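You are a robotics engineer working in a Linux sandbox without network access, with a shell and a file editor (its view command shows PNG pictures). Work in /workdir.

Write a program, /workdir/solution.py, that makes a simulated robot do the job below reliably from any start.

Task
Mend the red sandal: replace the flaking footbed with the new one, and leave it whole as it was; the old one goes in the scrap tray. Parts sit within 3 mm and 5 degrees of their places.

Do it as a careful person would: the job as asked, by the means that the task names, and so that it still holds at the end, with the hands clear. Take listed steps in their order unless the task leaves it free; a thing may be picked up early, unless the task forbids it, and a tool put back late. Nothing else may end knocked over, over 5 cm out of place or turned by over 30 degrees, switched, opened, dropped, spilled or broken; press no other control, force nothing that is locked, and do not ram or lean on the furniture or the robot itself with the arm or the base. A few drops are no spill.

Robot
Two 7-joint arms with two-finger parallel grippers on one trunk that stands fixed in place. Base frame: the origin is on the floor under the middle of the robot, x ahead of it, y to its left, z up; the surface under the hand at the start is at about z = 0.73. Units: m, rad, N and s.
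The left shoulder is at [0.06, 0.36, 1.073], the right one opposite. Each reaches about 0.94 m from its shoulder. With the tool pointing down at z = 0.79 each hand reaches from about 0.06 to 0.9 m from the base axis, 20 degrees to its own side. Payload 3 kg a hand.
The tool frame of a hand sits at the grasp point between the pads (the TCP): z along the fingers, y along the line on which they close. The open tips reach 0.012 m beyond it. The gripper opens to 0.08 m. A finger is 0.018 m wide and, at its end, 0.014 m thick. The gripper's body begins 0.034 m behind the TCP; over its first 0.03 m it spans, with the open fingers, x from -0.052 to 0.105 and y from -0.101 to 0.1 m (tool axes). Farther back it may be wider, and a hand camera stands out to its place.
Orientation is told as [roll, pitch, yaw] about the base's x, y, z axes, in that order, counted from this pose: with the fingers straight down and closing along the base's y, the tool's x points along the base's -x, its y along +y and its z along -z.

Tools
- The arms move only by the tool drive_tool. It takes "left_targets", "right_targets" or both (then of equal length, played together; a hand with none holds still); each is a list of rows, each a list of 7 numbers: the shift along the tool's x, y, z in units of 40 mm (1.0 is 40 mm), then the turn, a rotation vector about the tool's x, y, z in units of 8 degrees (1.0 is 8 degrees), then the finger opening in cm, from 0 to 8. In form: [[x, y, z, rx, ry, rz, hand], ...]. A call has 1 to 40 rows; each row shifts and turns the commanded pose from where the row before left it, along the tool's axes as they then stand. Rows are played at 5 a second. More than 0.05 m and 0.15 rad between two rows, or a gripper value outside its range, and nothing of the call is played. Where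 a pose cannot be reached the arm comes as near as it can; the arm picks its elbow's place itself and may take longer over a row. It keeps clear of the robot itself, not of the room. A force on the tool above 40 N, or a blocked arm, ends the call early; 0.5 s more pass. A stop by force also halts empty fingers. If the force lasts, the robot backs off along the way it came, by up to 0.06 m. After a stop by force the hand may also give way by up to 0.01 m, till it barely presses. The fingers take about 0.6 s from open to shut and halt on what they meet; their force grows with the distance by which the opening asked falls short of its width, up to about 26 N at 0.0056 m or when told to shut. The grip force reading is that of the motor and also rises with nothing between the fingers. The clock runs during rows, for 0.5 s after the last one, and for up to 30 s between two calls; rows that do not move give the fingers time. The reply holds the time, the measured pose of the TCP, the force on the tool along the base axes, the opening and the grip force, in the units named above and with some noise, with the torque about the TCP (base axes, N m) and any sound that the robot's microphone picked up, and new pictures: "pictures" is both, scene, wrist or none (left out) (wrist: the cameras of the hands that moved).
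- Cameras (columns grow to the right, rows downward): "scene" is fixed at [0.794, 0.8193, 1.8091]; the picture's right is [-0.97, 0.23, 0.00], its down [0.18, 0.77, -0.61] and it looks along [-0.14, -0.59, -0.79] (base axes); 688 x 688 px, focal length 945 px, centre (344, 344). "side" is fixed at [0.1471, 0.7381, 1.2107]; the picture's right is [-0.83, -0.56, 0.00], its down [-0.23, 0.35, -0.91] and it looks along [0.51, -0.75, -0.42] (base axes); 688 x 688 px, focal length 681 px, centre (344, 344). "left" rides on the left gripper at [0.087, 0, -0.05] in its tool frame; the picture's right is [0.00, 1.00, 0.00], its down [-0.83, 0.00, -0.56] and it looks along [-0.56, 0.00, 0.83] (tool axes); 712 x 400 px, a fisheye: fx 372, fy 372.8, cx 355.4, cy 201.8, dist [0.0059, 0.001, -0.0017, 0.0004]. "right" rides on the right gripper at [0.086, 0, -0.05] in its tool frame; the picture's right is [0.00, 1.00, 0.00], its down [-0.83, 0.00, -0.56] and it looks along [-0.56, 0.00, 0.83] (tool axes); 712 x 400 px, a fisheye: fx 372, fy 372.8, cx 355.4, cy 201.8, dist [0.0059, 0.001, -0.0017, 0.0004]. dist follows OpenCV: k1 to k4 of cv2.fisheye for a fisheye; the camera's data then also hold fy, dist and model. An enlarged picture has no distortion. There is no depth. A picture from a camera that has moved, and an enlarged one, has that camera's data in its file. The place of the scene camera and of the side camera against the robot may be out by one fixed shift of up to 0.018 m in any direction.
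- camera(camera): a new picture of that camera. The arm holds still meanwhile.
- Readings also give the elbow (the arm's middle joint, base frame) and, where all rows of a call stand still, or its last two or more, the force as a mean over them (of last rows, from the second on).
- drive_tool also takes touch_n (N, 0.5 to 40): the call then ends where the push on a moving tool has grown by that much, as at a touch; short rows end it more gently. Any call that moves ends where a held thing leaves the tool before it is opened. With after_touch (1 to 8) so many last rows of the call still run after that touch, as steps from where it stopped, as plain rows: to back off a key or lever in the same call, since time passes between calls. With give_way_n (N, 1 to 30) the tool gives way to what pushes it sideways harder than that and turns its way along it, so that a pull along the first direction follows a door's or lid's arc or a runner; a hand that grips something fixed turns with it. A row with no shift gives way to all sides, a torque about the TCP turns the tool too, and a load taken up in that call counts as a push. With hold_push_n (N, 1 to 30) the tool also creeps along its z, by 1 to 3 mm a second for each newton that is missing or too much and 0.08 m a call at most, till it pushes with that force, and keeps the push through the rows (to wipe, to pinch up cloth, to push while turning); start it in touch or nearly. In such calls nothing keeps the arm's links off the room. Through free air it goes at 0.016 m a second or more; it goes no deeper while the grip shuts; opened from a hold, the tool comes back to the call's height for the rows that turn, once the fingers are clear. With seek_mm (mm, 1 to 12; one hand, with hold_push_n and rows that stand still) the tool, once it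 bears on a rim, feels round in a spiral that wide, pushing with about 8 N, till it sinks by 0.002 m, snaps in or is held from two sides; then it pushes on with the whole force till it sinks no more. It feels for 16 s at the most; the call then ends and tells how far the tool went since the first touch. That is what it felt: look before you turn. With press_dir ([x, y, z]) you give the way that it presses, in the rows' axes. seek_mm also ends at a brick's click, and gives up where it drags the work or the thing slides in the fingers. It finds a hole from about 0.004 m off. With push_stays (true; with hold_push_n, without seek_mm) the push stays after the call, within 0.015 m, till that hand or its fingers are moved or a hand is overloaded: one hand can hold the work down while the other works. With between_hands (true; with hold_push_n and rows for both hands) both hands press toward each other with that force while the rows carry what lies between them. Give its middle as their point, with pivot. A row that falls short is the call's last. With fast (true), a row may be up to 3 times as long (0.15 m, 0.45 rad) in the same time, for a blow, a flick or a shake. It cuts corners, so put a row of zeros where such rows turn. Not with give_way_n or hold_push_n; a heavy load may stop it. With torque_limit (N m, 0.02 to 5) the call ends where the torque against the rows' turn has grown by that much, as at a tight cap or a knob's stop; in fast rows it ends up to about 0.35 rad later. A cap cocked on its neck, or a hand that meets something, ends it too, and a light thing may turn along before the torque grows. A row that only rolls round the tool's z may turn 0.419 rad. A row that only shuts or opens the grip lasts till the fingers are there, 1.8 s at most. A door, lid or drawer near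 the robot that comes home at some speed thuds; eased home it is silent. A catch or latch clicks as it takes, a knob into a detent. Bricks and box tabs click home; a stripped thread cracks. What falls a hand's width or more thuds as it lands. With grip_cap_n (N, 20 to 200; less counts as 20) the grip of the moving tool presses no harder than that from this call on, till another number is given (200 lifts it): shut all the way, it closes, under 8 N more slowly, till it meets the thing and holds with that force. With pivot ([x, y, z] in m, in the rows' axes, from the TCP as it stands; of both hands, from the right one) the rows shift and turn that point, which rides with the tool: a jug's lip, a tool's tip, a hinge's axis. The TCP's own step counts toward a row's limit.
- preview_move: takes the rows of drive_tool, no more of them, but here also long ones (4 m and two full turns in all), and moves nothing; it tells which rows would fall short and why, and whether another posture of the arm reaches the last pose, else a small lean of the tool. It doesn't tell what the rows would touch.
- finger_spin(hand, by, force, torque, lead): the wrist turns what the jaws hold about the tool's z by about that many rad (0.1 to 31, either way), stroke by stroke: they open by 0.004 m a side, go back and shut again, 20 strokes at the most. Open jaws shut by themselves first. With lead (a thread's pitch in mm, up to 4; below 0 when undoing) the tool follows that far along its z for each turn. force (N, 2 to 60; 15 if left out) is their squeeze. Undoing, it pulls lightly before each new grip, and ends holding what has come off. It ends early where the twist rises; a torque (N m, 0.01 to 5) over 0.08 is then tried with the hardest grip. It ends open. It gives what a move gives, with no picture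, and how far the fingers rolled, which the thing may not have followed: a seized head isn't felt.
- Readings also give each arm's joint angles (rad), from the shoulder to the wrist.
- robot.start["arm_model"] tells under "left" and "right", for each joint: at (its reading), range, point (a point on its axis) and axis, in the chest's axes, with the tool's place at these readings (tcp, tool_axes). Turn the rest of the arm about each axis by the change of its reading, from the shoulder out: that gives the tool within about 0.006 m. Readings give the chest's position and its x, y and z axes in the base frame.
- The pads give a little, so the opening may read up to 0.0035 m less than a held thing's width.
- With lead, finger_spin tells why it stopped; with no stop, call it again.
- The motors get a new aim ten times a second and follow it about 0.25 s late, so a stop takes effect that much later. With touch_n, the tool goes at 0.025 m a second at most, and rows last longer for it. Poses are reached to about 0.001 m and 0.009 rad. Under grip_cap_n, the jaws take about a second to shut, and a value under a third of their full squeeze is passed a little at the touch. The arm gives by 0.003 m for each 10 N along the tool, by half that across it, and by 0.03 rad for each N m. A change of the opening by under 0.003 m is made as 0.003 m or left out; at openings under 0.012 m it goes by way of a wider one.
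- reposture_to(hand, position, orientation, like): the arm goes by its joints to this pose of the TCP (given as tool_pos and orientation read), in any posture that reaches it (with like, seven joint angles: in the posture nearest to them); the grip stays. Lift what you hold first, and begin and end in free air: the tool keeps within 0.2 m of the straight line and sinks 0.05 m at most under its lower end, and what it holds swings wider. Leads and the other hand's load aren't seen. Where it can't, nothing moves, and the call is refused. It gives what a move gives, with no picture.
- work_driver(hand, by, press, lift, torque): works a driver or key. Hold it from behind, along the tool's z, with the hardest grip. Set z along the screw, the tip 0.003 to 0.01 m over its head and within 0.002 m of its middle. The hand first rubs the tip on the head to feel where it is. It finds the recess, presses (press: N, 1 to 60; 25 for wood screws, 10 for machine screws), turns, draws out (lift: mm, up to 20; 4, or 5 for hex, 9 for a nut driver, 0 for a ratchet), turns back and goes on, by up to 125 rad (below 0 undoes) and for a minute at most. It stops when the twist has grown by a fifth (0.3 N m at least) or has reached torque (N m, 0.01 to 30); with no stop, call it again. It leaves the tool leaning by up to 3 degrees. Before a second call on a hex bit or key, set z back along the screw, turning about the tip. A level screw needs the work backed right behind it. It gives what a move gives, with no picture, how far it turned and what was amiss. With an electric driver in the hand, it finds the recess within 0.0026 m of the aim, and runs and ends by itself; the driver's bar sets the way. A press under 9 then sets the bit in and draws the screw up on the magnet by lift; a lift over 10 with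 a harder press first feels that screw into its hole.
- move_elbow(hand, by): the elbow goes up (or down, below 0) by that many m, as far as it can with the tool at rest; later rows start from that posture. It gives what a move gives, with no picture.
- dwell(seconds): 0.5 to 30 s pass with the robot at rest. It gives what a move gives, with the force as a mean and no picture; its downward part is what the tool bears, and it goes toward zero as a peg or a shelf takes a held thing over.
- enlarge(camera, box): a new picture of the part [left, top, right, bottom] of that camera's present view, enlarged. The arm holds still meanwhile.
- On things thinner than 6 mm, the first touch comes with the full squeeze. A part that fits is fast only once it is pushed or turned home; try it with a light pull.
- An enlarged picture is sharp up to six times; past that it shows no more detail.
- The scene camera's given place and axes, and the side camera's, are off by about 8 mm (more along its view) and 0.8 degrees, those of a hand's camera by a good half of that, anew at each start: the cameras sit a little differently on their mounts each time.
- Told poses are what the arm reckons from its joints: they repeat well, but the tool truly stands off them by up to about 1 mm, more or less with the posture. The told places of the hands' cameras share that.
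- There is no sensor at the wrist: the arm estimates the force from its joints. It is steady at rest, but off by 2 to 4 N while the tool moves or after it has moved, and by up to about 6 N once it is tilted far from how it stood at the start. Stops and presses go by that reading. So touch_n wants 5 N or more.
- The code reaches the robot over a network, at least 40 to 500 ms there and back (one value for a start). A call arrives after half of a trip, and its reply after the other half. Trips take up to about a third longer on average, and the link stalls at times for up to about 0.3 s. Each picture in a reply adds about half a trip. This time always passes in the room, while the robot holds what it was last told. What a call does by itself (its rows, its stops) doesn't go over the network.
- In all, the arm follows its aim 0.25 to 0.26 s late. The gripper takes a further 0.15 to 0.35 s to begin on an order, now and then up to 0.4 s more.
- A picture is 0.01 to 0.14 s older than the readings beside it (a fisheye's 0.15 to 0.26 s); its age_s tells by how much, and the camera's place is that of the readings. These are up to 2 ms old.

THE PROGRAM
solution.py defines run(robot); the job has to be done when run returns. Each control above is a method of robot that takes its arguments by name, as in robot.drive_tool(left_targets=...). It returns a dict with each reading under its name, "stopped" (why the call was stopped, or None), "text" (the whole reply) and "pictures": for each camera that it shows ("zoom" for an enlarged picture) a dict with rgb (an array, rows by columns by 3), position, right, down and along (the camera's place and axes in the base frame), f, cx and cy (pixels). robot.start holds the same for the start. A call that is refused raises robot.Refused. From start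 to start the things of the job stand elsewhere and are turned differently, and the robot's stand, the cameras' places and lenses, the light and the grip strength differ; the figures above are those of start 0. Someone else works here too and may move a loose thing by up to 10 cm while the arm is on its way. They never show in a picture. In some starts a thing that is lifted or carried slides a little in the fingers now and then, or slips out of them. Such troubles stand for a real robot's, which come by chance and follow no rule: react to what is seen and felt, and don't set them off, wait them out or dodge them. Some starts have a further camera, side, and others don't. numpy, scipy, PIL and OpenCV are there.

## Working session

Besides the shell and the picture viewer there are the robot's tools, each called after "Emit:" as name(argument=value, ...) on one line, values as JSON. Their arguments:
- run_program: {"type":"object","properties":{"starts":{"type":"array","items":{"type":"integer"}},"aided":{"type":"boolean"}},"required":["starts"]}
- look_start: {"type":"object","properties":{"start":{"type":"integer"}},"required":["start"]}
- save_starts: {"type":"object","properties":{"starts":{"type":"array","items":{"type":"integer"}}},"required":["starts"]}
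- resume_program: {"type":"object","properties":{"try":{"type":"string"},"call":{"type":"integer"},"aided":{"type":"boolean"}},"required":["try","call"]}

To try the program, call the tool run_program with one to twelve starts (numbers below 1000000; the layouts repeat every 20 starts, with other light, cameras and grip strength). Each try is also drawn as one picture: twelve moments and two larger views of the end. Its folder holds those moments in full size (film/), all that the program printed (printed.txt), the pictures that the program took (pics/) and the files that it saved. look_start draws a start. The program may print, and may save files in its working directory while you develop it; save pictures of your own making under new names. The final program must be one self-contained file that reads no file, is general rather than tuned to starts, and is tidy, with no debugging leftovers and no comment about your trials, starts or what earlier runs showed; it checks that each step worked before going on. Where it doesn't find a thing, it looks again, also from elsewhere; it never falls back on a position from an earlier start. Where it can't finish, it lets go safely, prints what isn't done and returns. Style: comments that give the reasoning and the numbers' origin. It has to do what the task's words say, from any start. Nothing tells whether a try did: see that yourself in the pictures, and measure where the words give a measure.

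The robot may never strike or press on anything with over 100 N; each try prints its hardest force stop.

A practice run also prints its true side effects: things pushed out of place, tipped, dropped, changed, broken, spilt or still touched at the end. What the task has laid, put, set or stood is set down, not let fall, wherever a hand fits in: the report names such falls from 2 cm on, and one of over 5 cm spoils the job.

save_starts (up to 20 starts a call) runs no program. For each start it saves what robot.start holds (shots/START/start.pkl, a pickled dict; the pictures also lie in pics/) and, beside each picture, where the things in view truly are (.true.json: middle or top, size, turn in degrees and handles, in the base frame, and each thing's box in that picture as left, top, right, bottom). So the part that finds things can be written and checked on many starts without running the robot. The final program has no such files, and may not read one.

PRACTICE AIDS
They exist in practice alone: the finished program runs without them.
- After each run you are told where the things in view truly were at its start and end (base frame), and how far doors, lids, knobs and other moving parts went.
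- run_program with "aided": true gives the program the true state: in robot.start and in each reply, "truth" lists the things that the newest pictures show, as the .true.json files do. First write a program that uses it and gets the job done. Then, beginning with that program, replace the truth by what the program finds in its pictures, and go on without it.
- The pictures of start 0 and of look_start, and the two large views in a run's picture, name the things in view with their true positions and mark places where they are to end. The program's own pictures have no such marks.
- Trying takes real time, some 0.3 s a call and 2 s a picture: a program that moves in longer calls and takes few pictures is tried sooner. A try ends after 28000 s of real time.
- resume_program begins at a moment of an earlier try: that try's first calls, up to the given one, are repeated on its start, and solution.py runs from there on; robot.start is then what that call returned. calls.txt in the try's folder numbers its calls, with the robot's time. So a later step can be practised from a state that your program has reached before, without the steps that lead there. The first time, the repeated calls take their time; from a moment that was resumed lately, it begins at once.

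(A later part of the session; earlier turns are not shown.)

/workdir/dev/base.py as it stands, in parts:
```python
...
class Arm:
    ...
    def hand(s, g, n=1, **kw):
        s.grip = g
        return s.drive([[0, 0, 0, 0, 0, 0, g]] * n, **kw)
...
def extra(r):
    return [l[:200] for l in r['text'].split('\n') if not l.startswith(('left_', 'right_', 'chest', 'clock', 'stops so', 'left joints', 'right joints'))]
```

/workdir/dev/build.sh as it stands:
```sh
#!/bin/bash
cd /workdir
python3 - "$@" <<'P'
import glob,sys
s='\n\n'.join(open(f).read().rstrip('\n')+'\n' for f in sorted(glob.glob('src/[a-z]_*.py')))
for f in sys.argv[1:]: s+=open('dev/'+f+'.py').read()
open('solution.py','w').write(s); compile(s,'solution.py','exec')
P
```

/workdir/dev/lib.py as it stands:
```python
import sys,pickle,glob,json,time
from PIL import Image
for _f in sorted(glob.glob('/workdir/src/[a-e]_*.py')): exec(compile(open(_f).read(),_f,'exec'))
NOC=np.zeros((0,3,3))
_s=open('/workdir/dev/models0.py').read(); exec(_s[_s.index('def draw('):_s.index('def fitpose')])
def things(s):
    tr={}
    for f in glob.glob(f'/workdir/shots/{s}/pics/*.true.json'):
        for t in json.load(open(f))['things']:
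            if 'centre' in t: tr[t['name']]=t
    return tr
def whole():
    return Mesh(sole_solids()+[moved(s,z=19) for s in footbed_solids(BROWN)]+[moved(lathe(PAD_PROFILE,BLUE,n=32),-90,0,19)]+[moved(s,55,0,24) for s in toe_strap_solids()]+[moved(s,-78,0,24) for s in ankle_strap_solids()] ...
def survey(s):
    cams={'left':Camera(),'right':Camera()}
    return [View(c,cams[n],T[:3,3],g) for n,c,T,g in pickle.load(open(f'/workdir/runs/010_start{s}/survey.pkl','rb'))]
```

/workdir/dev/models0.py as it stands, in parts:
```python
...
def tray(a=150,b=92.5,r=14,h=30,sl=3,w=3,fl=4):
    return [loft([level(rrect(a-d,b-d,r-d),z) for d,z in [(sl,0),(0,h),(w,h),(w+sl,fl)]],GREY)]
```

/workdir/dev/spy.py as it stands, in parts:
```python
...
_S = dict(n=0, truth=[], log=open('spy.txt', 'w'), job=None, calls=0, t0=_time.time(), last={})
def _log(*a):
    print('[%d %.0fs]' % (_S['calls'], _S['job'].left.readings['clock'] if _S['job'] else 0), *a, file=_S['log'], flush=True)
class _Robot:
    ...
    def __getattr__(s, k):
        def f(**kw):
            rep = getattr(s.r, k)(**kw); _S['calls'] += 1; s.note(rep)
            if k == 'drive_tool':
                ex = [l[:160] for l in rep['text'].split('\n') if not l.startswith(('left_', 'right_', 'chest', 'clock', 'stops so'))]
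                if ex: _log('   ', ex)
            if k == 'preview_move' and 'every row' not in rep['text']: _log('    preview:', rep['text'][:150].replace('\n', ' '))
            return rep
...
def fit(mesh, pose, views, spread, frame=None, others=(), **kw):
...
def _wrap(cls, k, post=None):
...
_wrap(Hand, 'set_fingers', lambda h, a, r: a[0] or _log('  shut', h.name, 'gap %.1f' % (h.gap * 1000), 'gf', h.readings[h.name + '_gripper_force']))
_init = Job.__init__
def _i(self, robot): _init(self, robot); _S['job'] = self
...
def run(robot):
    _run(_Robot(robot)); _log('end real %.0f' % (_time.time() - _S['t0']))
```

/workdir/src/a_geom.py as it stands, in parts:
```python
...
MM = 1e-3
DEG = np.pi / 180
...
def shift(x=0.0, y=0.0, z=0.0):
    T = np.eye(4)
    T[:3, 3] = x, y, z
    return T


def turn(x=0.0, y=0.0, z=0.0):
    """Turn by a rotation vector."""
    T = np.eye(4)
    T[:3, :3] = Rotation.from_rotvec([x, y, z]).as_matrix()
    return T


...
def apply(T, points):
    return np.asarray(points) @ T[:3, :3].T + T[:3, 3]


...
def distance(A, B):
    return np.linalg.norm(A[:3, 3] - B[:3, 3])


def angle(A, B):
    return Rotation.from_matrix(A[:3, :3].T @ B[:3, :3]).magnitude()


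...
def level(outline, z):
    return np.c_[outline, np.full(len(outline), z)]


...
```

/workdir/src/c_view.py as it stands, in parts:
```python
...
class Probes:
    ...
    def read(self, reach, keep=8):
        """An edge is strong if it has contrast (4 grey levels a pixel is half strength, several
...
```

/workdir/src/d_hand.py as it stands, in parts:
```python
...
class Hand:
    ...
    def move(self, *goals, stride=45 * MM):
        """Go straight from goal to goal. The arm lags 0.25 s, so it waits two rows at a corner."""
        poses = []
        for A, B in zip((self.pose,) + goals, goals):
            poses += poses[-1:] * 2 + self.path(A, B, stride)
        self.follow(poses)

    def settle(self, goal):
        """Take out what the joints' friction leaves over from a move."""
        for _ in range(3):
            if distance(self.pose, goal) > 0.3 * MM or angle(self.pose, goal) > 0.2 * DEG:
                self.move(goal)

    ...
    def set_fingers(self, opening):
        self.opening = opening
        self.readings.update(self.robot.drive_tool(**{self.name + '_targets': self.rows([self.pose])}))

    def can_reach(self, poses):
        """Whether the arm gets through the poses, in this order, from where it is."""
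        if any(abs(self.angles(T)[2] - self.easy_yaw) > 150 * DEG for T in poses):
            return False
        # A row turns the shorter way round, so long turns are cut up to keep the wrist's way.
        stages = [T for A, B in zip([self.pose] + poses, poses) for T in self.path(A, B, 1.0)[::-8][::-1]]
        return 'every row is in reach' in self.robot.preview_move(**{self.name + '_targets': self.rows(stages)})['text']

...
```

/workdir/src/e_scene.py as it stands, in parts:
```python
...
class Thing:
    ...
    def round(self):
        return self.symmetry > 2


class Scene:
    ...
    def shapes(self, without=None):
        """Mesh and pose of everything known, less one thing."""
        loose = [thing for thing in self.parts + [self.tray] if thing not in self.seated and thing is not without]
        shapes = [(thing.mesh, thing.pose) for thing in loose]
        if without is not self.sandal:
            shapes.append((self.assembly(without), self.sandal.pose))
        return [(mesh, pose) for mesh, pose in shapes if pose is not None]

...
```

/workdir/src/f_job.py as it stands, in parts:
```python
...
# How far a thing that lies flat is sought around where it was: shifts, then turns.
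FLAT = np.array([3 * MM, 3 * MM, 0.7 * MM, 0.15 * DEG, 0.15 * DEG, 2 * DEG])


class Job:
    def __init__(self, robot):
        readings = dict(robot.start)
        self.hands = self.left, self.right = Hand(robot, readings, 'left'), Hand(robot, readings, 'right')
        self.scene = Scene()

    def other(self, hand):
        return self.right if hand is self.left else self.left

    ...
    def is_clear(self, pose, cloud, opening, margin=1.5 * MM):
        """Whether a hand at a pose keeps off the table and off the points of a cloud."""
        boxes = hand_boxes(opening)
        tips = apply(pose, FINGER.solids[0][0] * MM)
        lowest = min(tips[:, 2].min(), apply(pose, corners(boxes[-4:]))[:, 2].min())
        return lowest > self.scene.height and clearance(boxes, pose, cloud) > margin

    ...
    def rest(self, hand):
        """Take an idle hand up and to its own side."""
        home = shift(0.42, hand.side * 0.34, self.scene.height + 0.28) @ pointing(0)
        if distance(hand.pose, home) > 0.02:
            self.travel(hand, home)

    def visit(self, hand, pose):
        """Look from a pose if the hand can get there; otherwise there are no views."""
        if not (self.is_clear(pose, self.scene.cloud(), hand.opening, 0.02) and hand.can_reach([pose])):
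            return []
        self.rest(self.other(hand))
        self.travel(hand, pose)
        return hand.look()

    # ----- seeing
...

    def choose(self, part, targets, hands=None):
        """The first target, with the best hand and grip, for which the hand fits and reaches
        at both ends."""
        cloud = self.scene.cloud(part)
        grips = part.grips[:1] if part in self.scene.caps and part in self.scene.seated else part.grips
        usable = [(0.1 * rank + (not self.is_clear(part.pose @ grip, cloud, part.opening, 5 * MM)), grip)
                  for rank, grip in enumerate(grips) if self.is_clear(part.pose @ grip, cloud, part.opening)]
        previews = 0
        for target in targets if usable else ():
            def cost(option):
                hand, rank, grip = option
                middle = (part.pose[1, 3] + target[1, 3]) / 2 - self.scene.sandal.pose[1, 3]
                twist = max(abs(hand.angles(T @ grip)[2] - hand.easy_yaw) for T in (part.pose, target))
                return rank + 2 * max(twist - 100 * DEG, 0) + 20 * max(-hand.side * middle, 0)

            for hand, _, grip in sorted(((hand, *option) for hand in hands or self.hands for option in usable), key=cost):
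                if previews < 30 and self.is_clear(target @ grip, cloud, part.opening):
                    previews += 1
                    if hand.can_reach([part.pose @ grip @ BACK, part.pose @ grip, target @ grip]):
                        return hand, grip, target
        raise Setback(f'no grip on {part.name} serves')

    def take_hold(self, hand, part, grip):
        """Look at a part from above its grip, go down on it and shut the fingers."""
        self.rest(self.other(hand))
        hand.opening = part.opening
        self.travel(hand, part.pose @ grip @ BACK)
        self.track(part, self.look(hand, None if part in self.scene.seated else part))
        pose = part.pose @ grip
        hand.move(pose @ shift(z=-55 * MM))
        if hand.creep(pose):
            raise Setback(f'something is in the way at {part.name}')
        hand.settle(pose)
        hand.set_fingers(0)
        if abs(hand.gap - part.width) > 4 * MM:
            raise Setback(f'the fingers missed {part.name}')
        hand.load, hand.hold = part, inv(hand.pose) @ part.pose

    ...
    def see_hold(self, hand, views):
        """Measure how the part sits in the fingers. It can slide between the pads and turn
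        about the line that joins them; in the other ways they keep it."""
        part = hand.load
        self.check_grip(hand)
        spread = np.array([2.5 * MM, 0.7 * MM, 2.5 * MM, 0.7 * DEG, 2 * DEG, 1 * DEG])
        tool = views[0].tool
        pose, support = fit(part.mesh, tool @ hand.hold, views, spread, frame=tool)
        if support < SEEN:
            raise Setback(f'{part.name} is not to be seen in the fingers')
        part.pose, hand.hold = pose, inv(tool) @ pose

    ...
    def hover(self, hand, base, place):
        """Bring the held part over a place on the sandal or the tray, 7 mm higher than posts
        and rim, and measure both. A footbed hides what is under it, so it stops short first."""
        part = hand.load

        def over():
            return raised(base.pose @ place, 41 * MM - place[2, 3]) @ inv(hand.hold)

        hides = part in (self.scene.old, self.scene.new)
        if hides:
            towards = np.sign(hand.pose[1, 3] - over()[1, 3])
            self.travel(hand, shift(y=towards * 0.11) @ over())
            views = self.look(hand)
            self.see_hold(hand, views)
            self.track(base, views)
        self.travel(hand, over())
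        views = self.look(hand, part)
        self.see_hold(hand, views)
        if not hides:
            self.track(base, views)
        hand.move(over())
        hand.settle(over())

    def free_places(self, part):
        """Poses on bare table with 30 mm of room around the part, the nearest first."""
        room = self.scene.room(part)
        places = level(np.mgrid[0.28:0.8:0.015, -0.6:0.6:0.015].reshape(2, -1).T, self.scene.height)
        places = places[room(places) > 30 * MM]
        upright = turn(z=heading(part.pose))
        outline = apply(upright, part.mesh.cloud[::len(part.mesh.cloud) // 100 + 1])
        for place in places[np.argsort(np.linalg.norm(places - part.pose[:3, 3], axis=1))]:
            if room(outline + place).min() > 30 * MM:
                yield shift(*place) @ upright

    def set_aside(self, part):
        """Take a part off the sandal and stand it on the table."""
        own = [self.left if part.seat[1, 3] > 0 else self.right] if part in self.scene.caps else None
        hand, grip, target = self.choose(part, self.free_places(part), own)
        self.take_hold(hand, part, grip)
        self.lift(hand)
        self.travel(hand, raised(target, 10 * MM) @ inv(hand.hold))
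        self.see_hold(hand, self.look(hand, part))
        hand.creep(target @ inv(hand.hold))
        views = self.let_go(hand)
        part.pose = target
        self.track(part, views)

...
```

View /tmp/m.png

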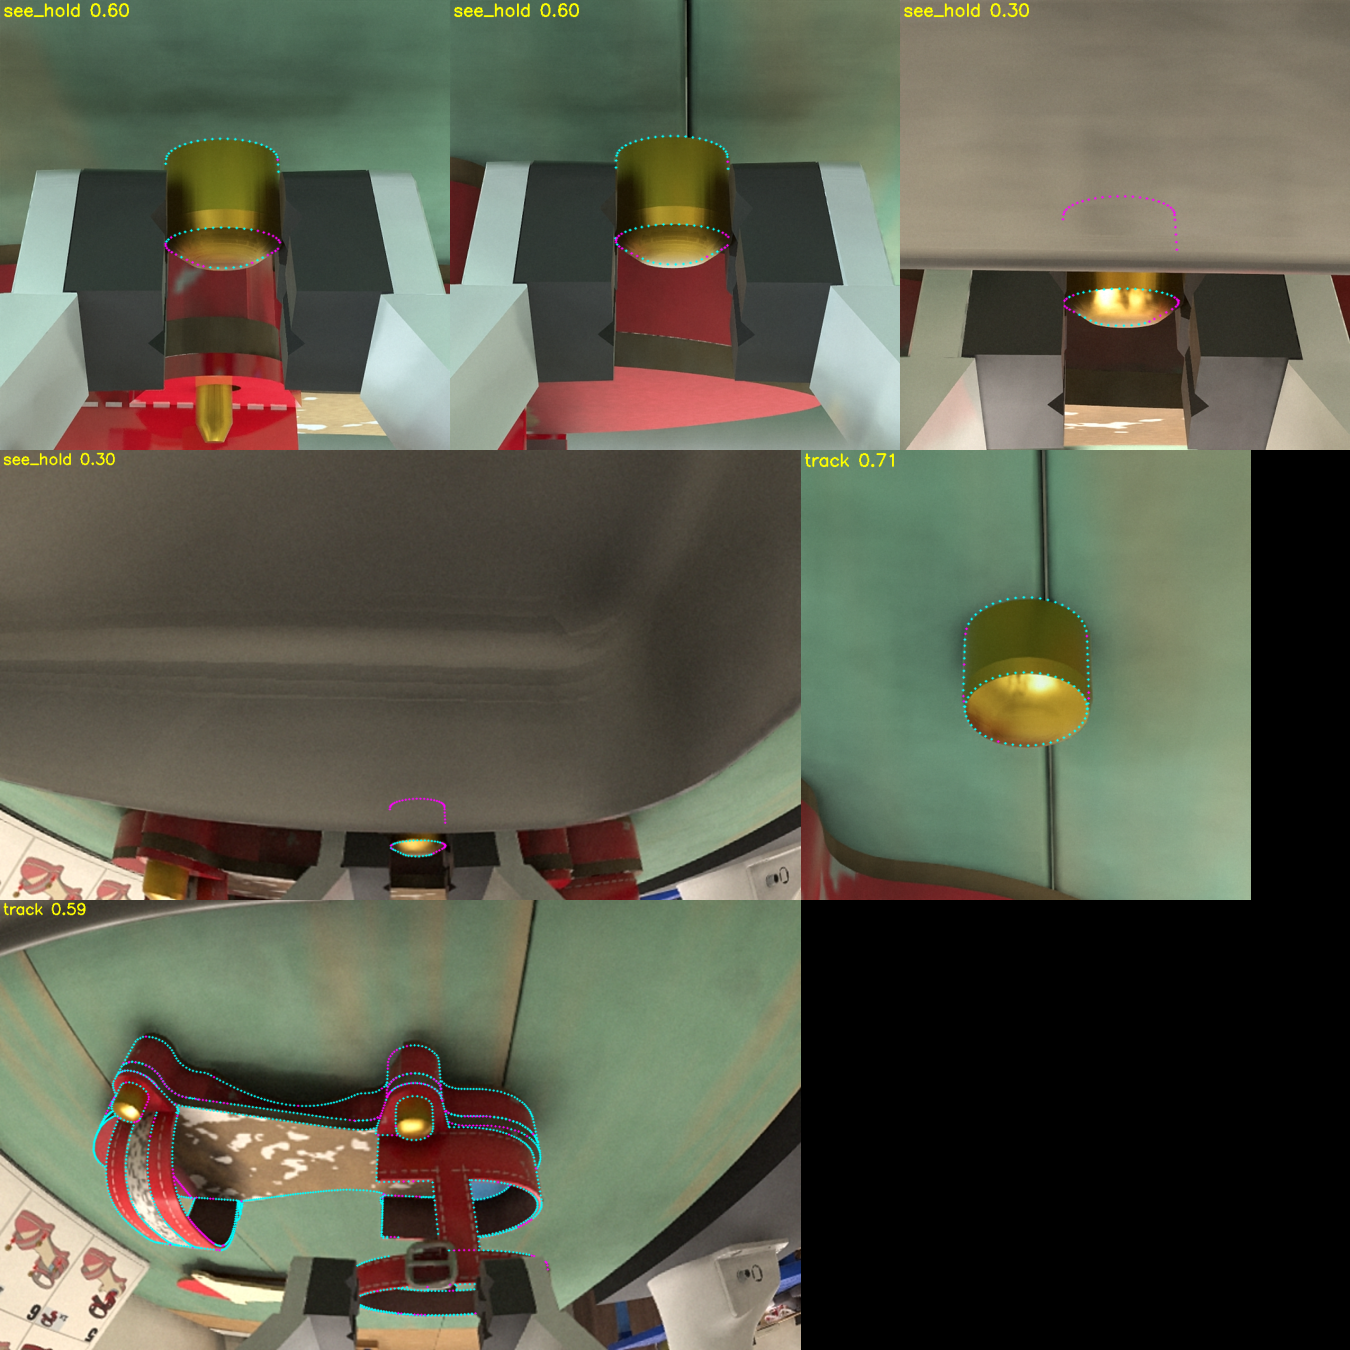

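```bash
cd /workdir; python3 - <<'E'
s=open('src/f_job.py').read()
s=s.replace('''        if not (self.is_clear(pose, self.scene.cloud(), hand.opening, 0.02) and hand.can_reach([pose])):
            return []
        self.rest(self.other(hand))
''','''        self.rest(self.other(hand))
        if not (self.is_clear(pose, self.scene.cloud(), hand.opening, 0.02) and hand.can_reach([pose])):
            return []
''')
s=s.replace('''                    previews += 1
''','''                    previews += 1
                    self.rest(self.other(hand))
''')
s=s.replace('''        self.rest(self.other(hand))
        hand.opening = part.opening
''','''        hand.opening = part.opening
''')
s=s.replace('''    def choose(self, part, targets, hands=None):
        """The first target, with the best hand and grip, for which the hand fits and reaches
        at both ends."""
        cloud = self.scene.cloud(part)
''','''    def choose(self, part, targets, hands=None, avoid=NOTHING):
        """The first target, with the best hand and grip, for which the hand fits and reaches
        at both ends. At the target it also keeps off the points to avoid."""
        cloud = self.scene.cloud(part)
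''').replace("if previews < 30 and self.is_clear(target @ grip, cloud, part.opening):","if previews < 30 and self.is_clear(target @ grip, np.vstack([cloud, avoid]), part.opening):")
s=s.replace("self.choose(part, self.free_places(part), own)","self.choose(part, self.free_places(part), own, apply(self.scene.tray.pose, TRAY_LID))")
s=s.replace('''                yield shift(*place) @ upright
''','''                for yaw in (0, 90, -90) if part.round else (0,):
                    yield shift(*place) @ upright @ turn(z=yaw * DEG)
''')
s=s.replace('''class Job:''','''# Points across the top of the tray, which keep a leaning hand's camera from dipping into it.
TRAY_LID = level(np.mgrid[-0.15:0.151:0.015, -0.09:0.091:0.015].reshape(2, -1).T, 0.035)
NOTHING = np.zeros((0, 3))


class Job:''').replace("2 * DEG])\n\n\n# Points","2 * DEG])\n# Points")
s=s.replace('''        hand.settle(pose)
        hand.set_fingers(0)''','''        hand.settle(pose, 0.8 * MM)
        hand.set_fingers(0)''').replace("hand.settle(over())","hand.settle(over(), 0.35 * MM)")
s=s.replace("pose, support = fit(part.mesh, tool @ hand.hold, views, spread, frame=tool)","pose, support = fit(part.mesh, tool @ hand.hold, views, spread, tool, self.scene.shapes(part))")
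open('src/f_job.py','w').write(s)
s=open('src/d_hand.py').read()
s=s.replace('''    def settle(self, goal):
        """Take out what the joints' friction leaves over from a move."""
        for _ in range(3):
            if distance(self.pose, goal) > 0.3 * MM or angle(self.pose, goal) > 0.2 * DEG:
''','''    def settle(self, goal, within):
        """Take out what the joints' friction leaves over from a move; turns count at 80 mm."""
        for _ in range(3):
            if max(distance(self.pose, goal), 0.08 * angle(self.pose, goal)) > within:
''')
open('src/d_hand.py','w').write(s)
s=open('dev/spy.py').read()
s=s.replace("rep = getattr(s.r, k)(**kw);","t = _time.time(); rep = getattr(s.r, k)(**kw); q = _S.setdefault('T', {}).setdefault(k, [0, 0]); q[0] += 1; q[1] += _time.time() - t;")
s=s.replace("'stops so'))]","'stops so', 'left joints', 'right joints'))]").replace("l[:160]","l[:90]")
s=s.replace("_log('end real %.0f' % (_time.time() - _S['t0']))","_log('end real %.0f cpu %.0f' % (_time.time() - _S['t0'], _time.process_time()), {k: (v[0], round(v[1])) for k, v in _S['T'].items()})")
s=s.replace("_init = Job","_wrap(Hand, 'settle', lambda h, a, r: a[1] < 0.0005 and _log('  settle off', np.round((h.pose - a[0])[:3, 3] * 1000, 1), '%.2f deg' % (angle(h.pose, a[0]) / DEG)))\n_init = Job",1)
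open('dev/spy.py','w').write(s)
E
dev/build.sh spy
```

```text
(no output)
```

Emit:
run_program(starts=[0,21,25,28], aided=true)

```text
start 0: the program ran to its end; ended at 196 s after 78 calls; force stops 1, the hardest at 40 N; side effects: rs toe strap is still touched; rs cap1 is still touched; picture: runs/012_start0/film.png
truly, at the start (base frame, m): red sandal sole middle [0.611, 0.072, 0.747], turned -92.0 degrees; new footbed middle [0.622, 0.34, 0.748], turned 0.0 degrees; heel pad middle [0.613, 0.162, 0.757], turned -92.0 degrees; toe strap middle [0.609, 0.017, 0.775], turned -92.0 degrees; ankle strap middle [0.613, 0.15, 0.786], turned -92.0 degrees; brass cap middle [0.551, 0.019, 0.763], turned -92.0 degrees; brass cap middle [0.667, 0.015, 0.763], turned -92.0 degrees; brass cap middle [0.563, 0.133, 0.763], turned -92.0 degrees; brass cap middle [0.661, 0.13, 0.763], turned -92.0 degrees; flaking footbed middle [0.611, 0.072, 0.751], turned -92.0 degrees; scrap tray top [0.584, -0.197, 0.734], turned -95.0 degrees; scrap tray middle [0.584, -0.197, 0.745], turned -95.0 degrees
truly, at the end (base frame, m): red sandal sole middle [0.5, 0.033, 0.747], turned -2.0 degrees; new footbed middle [0.622, 0.34, 0.748], turned 0.0 degrees; heel pad middle [0.409, 0.036, 0.757], turned -7.0 degrees; toe strap middle [0.555, 0.031, 0.775], turned -1.0 degrees; ankle strap middle [0.422, 0.036, 0.786], turned -2.0 degrees; brass cap middle [0.553, -0.027, 0.763], turned -2.0 degrees; brass cap middle [0.556, 0.089, 0.763], turned -2.0 degrees; brass cap middle [0.438, -0.015, 0.763], turned -2.0 degrees; brass cap middle [0.475, 0.12, 0.736], turned -1.0 degrees; flaking footbed middle [0.499, 0.033, 0.751], turned -2.0 degrees; scrap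 tray top [0.584, -0.197, 0.734], turned -95.0 degrees; scrap tray middle [0.584, -0.197, 0.745], turned -95.0 degrees; leaflet middle [0.879, 0.112, 0.863], turned -88.0 degrees
Not done: the right hand was stopped (stopped in row 6 (right hand): the force on the tool passed its limit at 40 N (the readings are from after the stop); the commanded pose is now the measured one)

start 21: the program ran to its end; ended at 201 s after 81 calls; force stops 1, the hardest at 40 N; side effects: rs toe strap is still touched; rs cap1 is still touched; picture: runs/012_start21/film.png
truly, at the start (base frame, m): red sandal sole middle [0.614, -0.073, 0.747], turned -103.0 degrees; new footbed middle [0.672, 0.19, 0.748], turned 0.0 degrees; heel pad middle [0.634, 0.015, 0.757], turned -103.0 degrees; toe strap middle [0.602, -0.126, 0.775], turned -103.0 degrees; ankle strap middle [0.631, 0.003, 0.786], turned -103.0 degrees; brass cap middle [0.545, -0.113, 0.763], turned -103.0 degrees; brass cap middle [0.658, -0.139, 0.763], turned -103.0 degrees; brass cap middle [0.58, -0.003, 0.763], turned -103.0 degrees; brass cap middle [0.675, -0.025, 0.763], turned -103.0 degrees; flaking footbed middle [0.614, -0.073, 0.751], turned -103.0 degrees; scrap tray top [0.641, -0.385, 0.734], turned -103.0 degrees; scrap tray middle [0.641, -0.385, 0.745], turned -103.0 degrees; leaflet middle [0.94, -0.093, 0.863], turned -91.0 degrees
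truly, at the end (base frame, m): red sandal sole middle [0.5, -0.001, 0.747], turned -1.0 degrees; new footbed middle [0.672, 0.19, 0.748], turned 0.0 degrees; heel pad middle [0.41, 0.001, 0.757], turned -3.0 degrees; toe strap middle [0.555, -0.002, 0.775], turned 0.0 degrees; ankle strap middle [0.422, 0.001, 0.786], turned -1.0 degrees; brass cap middle [0.554, -0.059, 0.763], turned -1.0 degrees; brass cap middle [0.555, 0.057, 0.765], turned -1.0 degrees; brass cap middle [0.439, -0.049, 0.763], turned -1.0 degrees; brass cap middle [0.415, 0.091, 0.736], turned -1.0 degrees; flaking footbed middle [0.499, -0.001, 0.751], turned -1.0 degrees; scrap tray top [0.641, -0.385, 0.734], turned -103.0 degrees; leaflet middle [0.94, -0.093, 0.863], turned -91.0 degrees; scrap tray middle [0.641, -0.385, 0.745], turned -103.0 degrees
Not done: the left hand was stopped (stopped in row 4 (right hand): the force on the tool passed its limit at 40 N (the readings are from after the stop); the commanded pose is now the measured one)

start 25: the program ran to its end; ended at 395 s after 194 calls; force stops 0; side effects: none; picture: runs/012_start25/film.png
truly, at the start (base frame, m): red sandal sole middle [0.688, -0.039, 0.747], turned -55.0 degrees; new footbed middle [0.822, 0.29, 0.748], turned 0.0 degrees; heel pad middle [0.636, 0.035, 0.757], turned -55.0 degrees; toe strap middle [0.719, -0.084, 0.775], turned -55.0 degrees; ankle strap middle [0.643, 0.025, 0.786], turned -55.0 degrees; brass cap middle [0.671, -0.117, 0.763], turned -55.0 degrees; brass cap middle [0.767, -0.051, 0.763], turned -55.0 degrees; brass cap middle [0.613, -0.017, 0.763], turned -55.0 degrees; brass cap middle [0.694, 0.039, 0.763], turned -55.0 degrees; flaking footbed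 middle [0.688, -0.039, 0.751], turned -55.0 degrees; scrap tray top [0.813, -0.316, 0.734], turned -97.0 degrees; scrap tray middle [0.813, -0.316, 0.745], turned -97.0 degrees
truly, at the end (base frame, m): red sandal sole middle [0.593, 0.001, 0.747], turned -1.0 degrees; new footbed middle [0.822, 0.29, 0.748], turned 0.0 degrees; heel pad middle [0.533, 0.119, 0.737], turned -1.0 degrees; toe strap middle [0.761, -0.046, 0.751], turned -1.0 degrees; ankle strap middle [0.55, -0.135, 0.762], turned -1.0 degrees; brass cap middle [0.64, -0.106, 0.736], turned 0.0 degrees; brass cap middle [0.61, 0.09, 0.736], turned -1.0 degrees; brass cap middle [0.49, -0.076, 0.736], turned -1.0 degrees; brass cap middle [0.49, 0.076, 0.736], turned -1.0 degrees; flaking footbed middle [0.593, 0.001, 0.751], turned -1.0 degrees; scrap tray top [0.813, -0.316, 0.734], turned -97.0 degrees
Not done: no grip on the old footbed serves

start 28: the program ran to its end; ended at 155 s after 58 calls; force stops 1, the hardest at 40 N; side effects: rs toe strap is still touched; rs cap3 is still touched; picture: runs/012_start28/film.png
truly, at the start (base frame, m): red sandal sole middle [0.443, 0.11, 0.747], turned -47.0 degrees; new footbed middle [0.622, 0.34, 0.748], turned 0.0 degrees; heel pad middle [0.381, 0.175, 0.757], turned -47.0 degrees; toe strap middle [0.481, 0.07, 0.775], turned -47.0 degrees; ankle strap middle [0.39, 0.167, 0.786], turned -47.0 degrees; brass cap middle [0.439, 0.03, 0.763], turned -47.0 degrees; brass cap middle [0.523, 0.11, 0.763], turned -47.0 degrees; brass cap middle [0.366, 0.12, 0.763], turned -47.0 degrees; brass cap middle [0.438, 0.187, 0.763], turned -47.0 degrees; flaking footbed middle [0.443, 0.11, 0.751], turned -47.0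 degrees; scrap tray top [0.535, -0.226, 0.734], turned -73.0 degrees; scrap tray middle [0.535, -0.226, 0.745], turned -73.0 degrees; leaflet middle [0.889, 0.199, 0.863], turned -93.0 degrees
truly, at the end (base frame, m): red sandal sole middle [0.499, 0.011, 0.747], turned -1.0 degrees; new footbed middle [0.622, 0.34, 0.748], turned 0.0 degrees; heel pad middle [0.409, 0.014, 0.757], turned -3.0 degrees; toe strap middle [0.555, 0.01, 0.775], turned -1.0 degrees; ankle strap middle [0.422, 0.013, 0.786], turned -2.0 degrees; brass cap middle [0.553, -0.048, 0.763], turned -1.0 degrees; brass cap middle [0.555, 0.068, 0.763], turned -1.0 degrees; brass cap middle [0.438, -0.036, 0.763], turned -1.0 degrees; brass cap middle [0.44, 0.061, 0.766], turned -1.0 degrees; flaking footbed middle [0.499, 0.011, 0.751], turned -1.0 degrees; scrap tray middle [0.535, -0.226, 0.745], turned -73.0 degrees; leaflet middle [0.889, 0.199, 0.863], turned -93.0 degrees
Not done: the left hand was stopped (stopped in row 4 (right hand): the force on the tool passed its limit at 40 N (the readings are from after the stop); the commanded pose is now the measured one)
```

```bash
cd /workdir; for s in 0 21 28; do tail -9 runs/012_start$s/spy.txt | cut -c1-170; echo; done; tail -32 runs/012_start25/spy.txt | cut -c1-170; grep -h calibrate runs/012*/spy.txt | cut -c1-170; grep -h press runs/012*/spy.txt
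```

```text
[65 166s]   creep left  at [0.475 0.125 0.746] [ -0. -21. -91.] off [0.4 0.  0.4] F -0.3
[69 170s]   fit 16 track brass cap sup 0.72 moved [ 0.5  0.7 -0.4] [0. 0. 0.] err [0.5 0.7 0.1] yaw -92/-1 tilt 0/0
[69 170s] set_aside ['the left front cap'] real 264
[73 180s]   fit 17 track red sandal sole sup 0.57 moved [-0.3  0.3 -0.2] [ 0.2 -0.1  0.2] err [-0.3  0.6  0.1] yaw -2/-2 tilt 0/0
[75 186s]   creep left  at [0.556 0.094 0.772] [  0. -20. -92.] off [ 0.1  0.2 -0.1] F 0.0
[76 188s]   shut left gap 13.0 gf 26.3
[78 194s]     ['stopped in row 6 (right hand): the force on the tool passed its limit at 40 N (the reading']
[78 196s]   !! set_aside the right hand was stopped (stopped in row 6 (right hand): the force on the tool passed its limit at 40 N (the readings are from after the stop);
[78 196s] end real 307 cpu 29 {'drive_tool': (49, 228), 'camera': (18, 27), 'preview_move': (9, 5), 'enlarge': (2, 3)}

[66 166s]   fit 16 track brass cap sup 0.68 moved [-0.3  1.1 -0.4] [-0.  0.  0.] err [-0.3  0.1  0.5] yaw -91/-1 tilt 0/0
[66 166s] set_aside ['the left front cap'] real 259
[70 177s]   fit 17 track red sandal sole sup 0.53 moved [-0.5 -0.2  0.1] [ 0.1 -0.   0.2] err [-0.   0.1  0.5] yaw -1/-1 tilt 0/0
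[72 183s]   creep left  at [0.555 0.061 0.772] [ -0. -20. -91.] off [-0.9  0.  -0.5] F 1.4
[74 186s]   shut left gap 12.9 gf 36.6
[80 200s]   press right F 12.6 [ 0.5543 -0.0147  0.8095]
[81 200s]     ['heard: pop', 'stopped in row 4 (right hand): the force on the tool passed its limit at 40 N (the reading']
[81 201s]   !! set_aside the left hand was stopped (stopped in row 4 (right hand): the force on the tool passed its limit at 40 N (the readings are from after the stop); 
[81 201s] end real 323 cpu 31 {'drive_tool': (52, 240), 'camera': (18, 27), 'preview_move': (9, 5), 'enlarge': (2, 3)}

[42 115s]   fit 13 track red sandal sole sup 0.50 moved [-0.6  1.9 -0.5] [-0.3  0.  -1. ] err [-1.1  1.2  0.8] yaw -1/-1 tilt 0/0
[42 115s] set_aside ['the left rear cap'] real 160
[46 128s]   fit 14 track red sandal sole sup 0.57 moved [ 0.8 -0.5 -0.1] [ 0.2 -0.2  0.1] err [-0.3  0.7  0.7] yaw -1/-1 tilt 0/0
[48 135s]   creep left  at [0.44  0.066 0.774] [  0. -20. -91.] off [-0.4  0.3  1.1] F 0.7
[50 138s]   shut left gap 12.9 gf 28.0
[57 153s]   press right F 12.6 [ 0.5543 -0.0047  0.8094]
[58 153s]     ['heard: pop', 'stopped in row 4 (right hand): the force on the tool passed its limit at 40 N (the reading']
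[58 154s]   !! set_aside the left hand was stopped (stopped in row 4 (right hand): the force on the tool passed its limit at 40 N (the readings are from after the stop); 
[58 154s] end real 234 cpu 28 {'drive_tool': (35, 163), 'camera': (15, 25), 'preview_move': (8, 5)}

[124 266s]   fit 23 track red sandal sole sup 0.55 moved [ 0.6 -0.7 -0.1] [-0.1 -0.1  0. ] err [0.4 0.3 0.5] yaw -1/-1 tilt 0/0
[126 272s]   creep right  at [ 0.647 -0.062  0.773] [ -0. -20.  89.] off [ 0.1 -0.9  0.3] F -1.0
[128 274s]   shut right gap 13.1 gf 21.1
[136 289s]   press left F 14.0 [0.6474 0.0153 0.8093]
[137 289s]     ['heard: pop']
[141 295s]   fit 24 see_hold brass cap sup 0.62 moved [-1.  0. -0.] [-0.1 -0.6  0.1] err [-0.5  1.2  1. ] yaw 89/-1 tilt 0/0
[142 298s]   creep right  at [ 0.641 -0.108  0.747] [ -0. -20.  90.] off [0.6 0.4 0.5] F -2.9
[146 302s]   fit 25 track brass cap sup 0.69 moved [ 0.4 -0.3 -0. ] [-0. -0.  0.] err [0.4 0.7 0.7] yaw 89/0 tilt 0/0
[146 302s] set_aside ['the ankle strap'] real 504
[150 314s]   fit 26 track red sandal sole sup 0.55 moved [0.3 0.2 0.3] [-0.   0.3  0.1] err [-0.2  0.5  0.7] yaw -1/-1 tilt 0/0
[152 320s]   creep right  at [0.512 0.002 0.818] [ 0.  0. -0.] off [ 0.6 -0.3 -0.8] F -0.2
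[155 324s]   shut right gap 64.6 gf 20.8
[158 330s]   fit 27 see_hold ankle strap sup 0.70 moved [-0.2  0.2 -0.1] [ 0.2 -0.   0.1] err [-0.4  0.6  1.3] yaw -1/-1 tilt 1/0
[159 333s]   creep right  at [ 0.546 -0.135  0.795] [ 1. -0. -0.] off [-0.3 -0.1  0.2] F 0.9
[162 336s]   fit 28 track ankle strap sup 0.65 moved [-0.7 -0.2  0.1] [-0.1 -0.   0.5] err [-0.7 -0.1  0.9] yaw -0/-1 tilt 0/0
[162 336s] set_aside ['the toe strap'] real 531
[165 341s]   fit 29 track red sandal sole sup 0.61 moved [ 0.5 -0.2  0.1] [-0.  -0.1  0.1] err [0.2 0.3 0.9] yaw -1/-1 tilt 0/0
[167 347s]   creep right  at [0.649 0.001 0.795] [ 0.  0. 90.] off [ 0.4  0.3 -0.6] F -0.7
[171 352s]   shut right gap 37.3 gf 21.0
[174 358s]   fit 30 see_hold toe strap sup 0.80 moved [ 0.1 -0.4 -0.7] [-0.5  1.4  0.3] err [0.  0.7 1.2] yaw -1/-1 tilt 1/1
[175 361s]   creep right  at [ 0.761 -0.046  0.774] [-0. -1. 90.] off [1.3 0.1 2. ] F 0.3
[178 364s]   fit 31 track toe strap sup 0.84 moved [ 1.1 -0.5  0.1] [-0.1  0.  -0. ] err [0.1 0.5 0.4] yaw -1/-1 tilt 0/0
[178 364s] set_aside ['the heel pad'] real 557
[182 375s]   fit 32 track red sandal sole sup 0.56 moved [-0.4 -0.5  0.1] [ 0.   0.2 -0.3] err [-0.2 -0.3  0.9] yaw -1/-1 tilt 0/0
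[184 380s]   creep left  at [0.503 0.002 0.769] [ 0.  0. -0.] off [ 0.3 -0.1  0.1] F 0.3
[185 382s]   shut left gap 33.7 gf 20.7
[189 388s]   fit 33 see_hold heel pad sup 0.52 moved [-3.1  0.   1.1] [-0.1 -0.7 -0. ] err [ 1.8 -0.3 -0.7] yaw -1/-1 tilt 1/0
[190 391s]   creep left  at [0.533 0.119 0.751] [0. 1. 0.] off [ 0.4 -0.5  0.3] F -0.2
[194 394s]   fit 34 track heel pad sup 0.67 moved [-1.4 -0.6 -0.4] [ 0. -0.  0.] err [0.6 0.4 0.8] yaw -1/-1 tilt 0/0
[194 394s] scrap ['the old footbed'] real 585
[194 394s]   !! scrap no grip on the old footbed serves
[194 394s] end real 585 cpu 38 {'drive_tool': (135, 468), 'camera': (35, 46), 'preview_move': (14, 5), 'enlarge': (10, 12)}
[12 23s]   calibrate 3 views sup 0.74  [array([-3.3, -2.7, -6.7])]
[12 23s]   calibrate 3 views sup 0.67  [array([-3.3, -4.3,  1.4])]
[32 86s]   calibrate 6 views sup 0.62 err [-0.3 -0.   0.5] yaw -92/-92 tilt 0/0 [array([-3.4, -3.6, -7.1]), array([-3.8, -4.5,  0.7])]
[12 22s]   calibrate 3 views sup 0.73  [array([ 4.1,  0.6, -2.8])]
[12 22s]   calibrate 3 views sup 0.70  [array([ 0.7,  0.8, -4.6])]
[32 85s]   calibrate 6 views sup 0.61 err [-0.2  0.7  0.8] yaw -103/-103 tilt 0/0 [array([ 3.9,  0.1, -3.5]), array([ 0.2,  1.1, -5.2])]
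[12 21s]   calibrate 3 views sup 0.73  [array([-3. ,  0.1, -5. ])]
[12 21s]   calibrate 3 views sup 0.65  [array([ 0. ,  0.7, -0.3])]
[32 84s]   calibrate 6 views sup 0.55 err [-0.3  0.1  0.7] yaw -55/-55 tilt 0/0 [array([-3.1,  0.2, -5.4]), array([-0.5,  0.1, -1.2])]
[12 22s]   calibrate 3 views sup 0.76  [array([-2.2,  4.5,  1.5])]
[12 22s]   calibrate 3 views sup 0.62  [array([-0.4, -0.7, -5.2])]
[32 85s]   calibrate 6 views sup 0.57 err [0.2 0.1 1. ] yaw -47/-47 tilt 0/0 [array([-2. ,  4.5,  1.9]), array([-0.4, -0.4, -5.4])]
[59 156s]   press right F 13.8 [0.5543 0.0162 0.8094]
[56 152s]   press right F 13.8 [ 0.5557 -0.0149  0.8099]
[80 200s]   press right F 12.6 [ 0.5543 -0.0147  0.8095]
[57 149s]   press right F 12.5 [ 0.6455 -0.0138  0.8099]
[84 196s]   press right F 12.0 [ 0.6472 -0.0138  0.8098]
[110 242s]   press left F 14.0 [0.6466 0.015  0.8093]
[136 289s]   press left F 14.0 [0.6474 0.0153 0.8093]
[57 153s]   press right F 12.6 [ 0.5543 -0.0047  0.8094]
```

```bash
cd /workdir; python3 dev/show.py 012_start25 33 33:0 34 27 30 32
```

```text
(no output)
```

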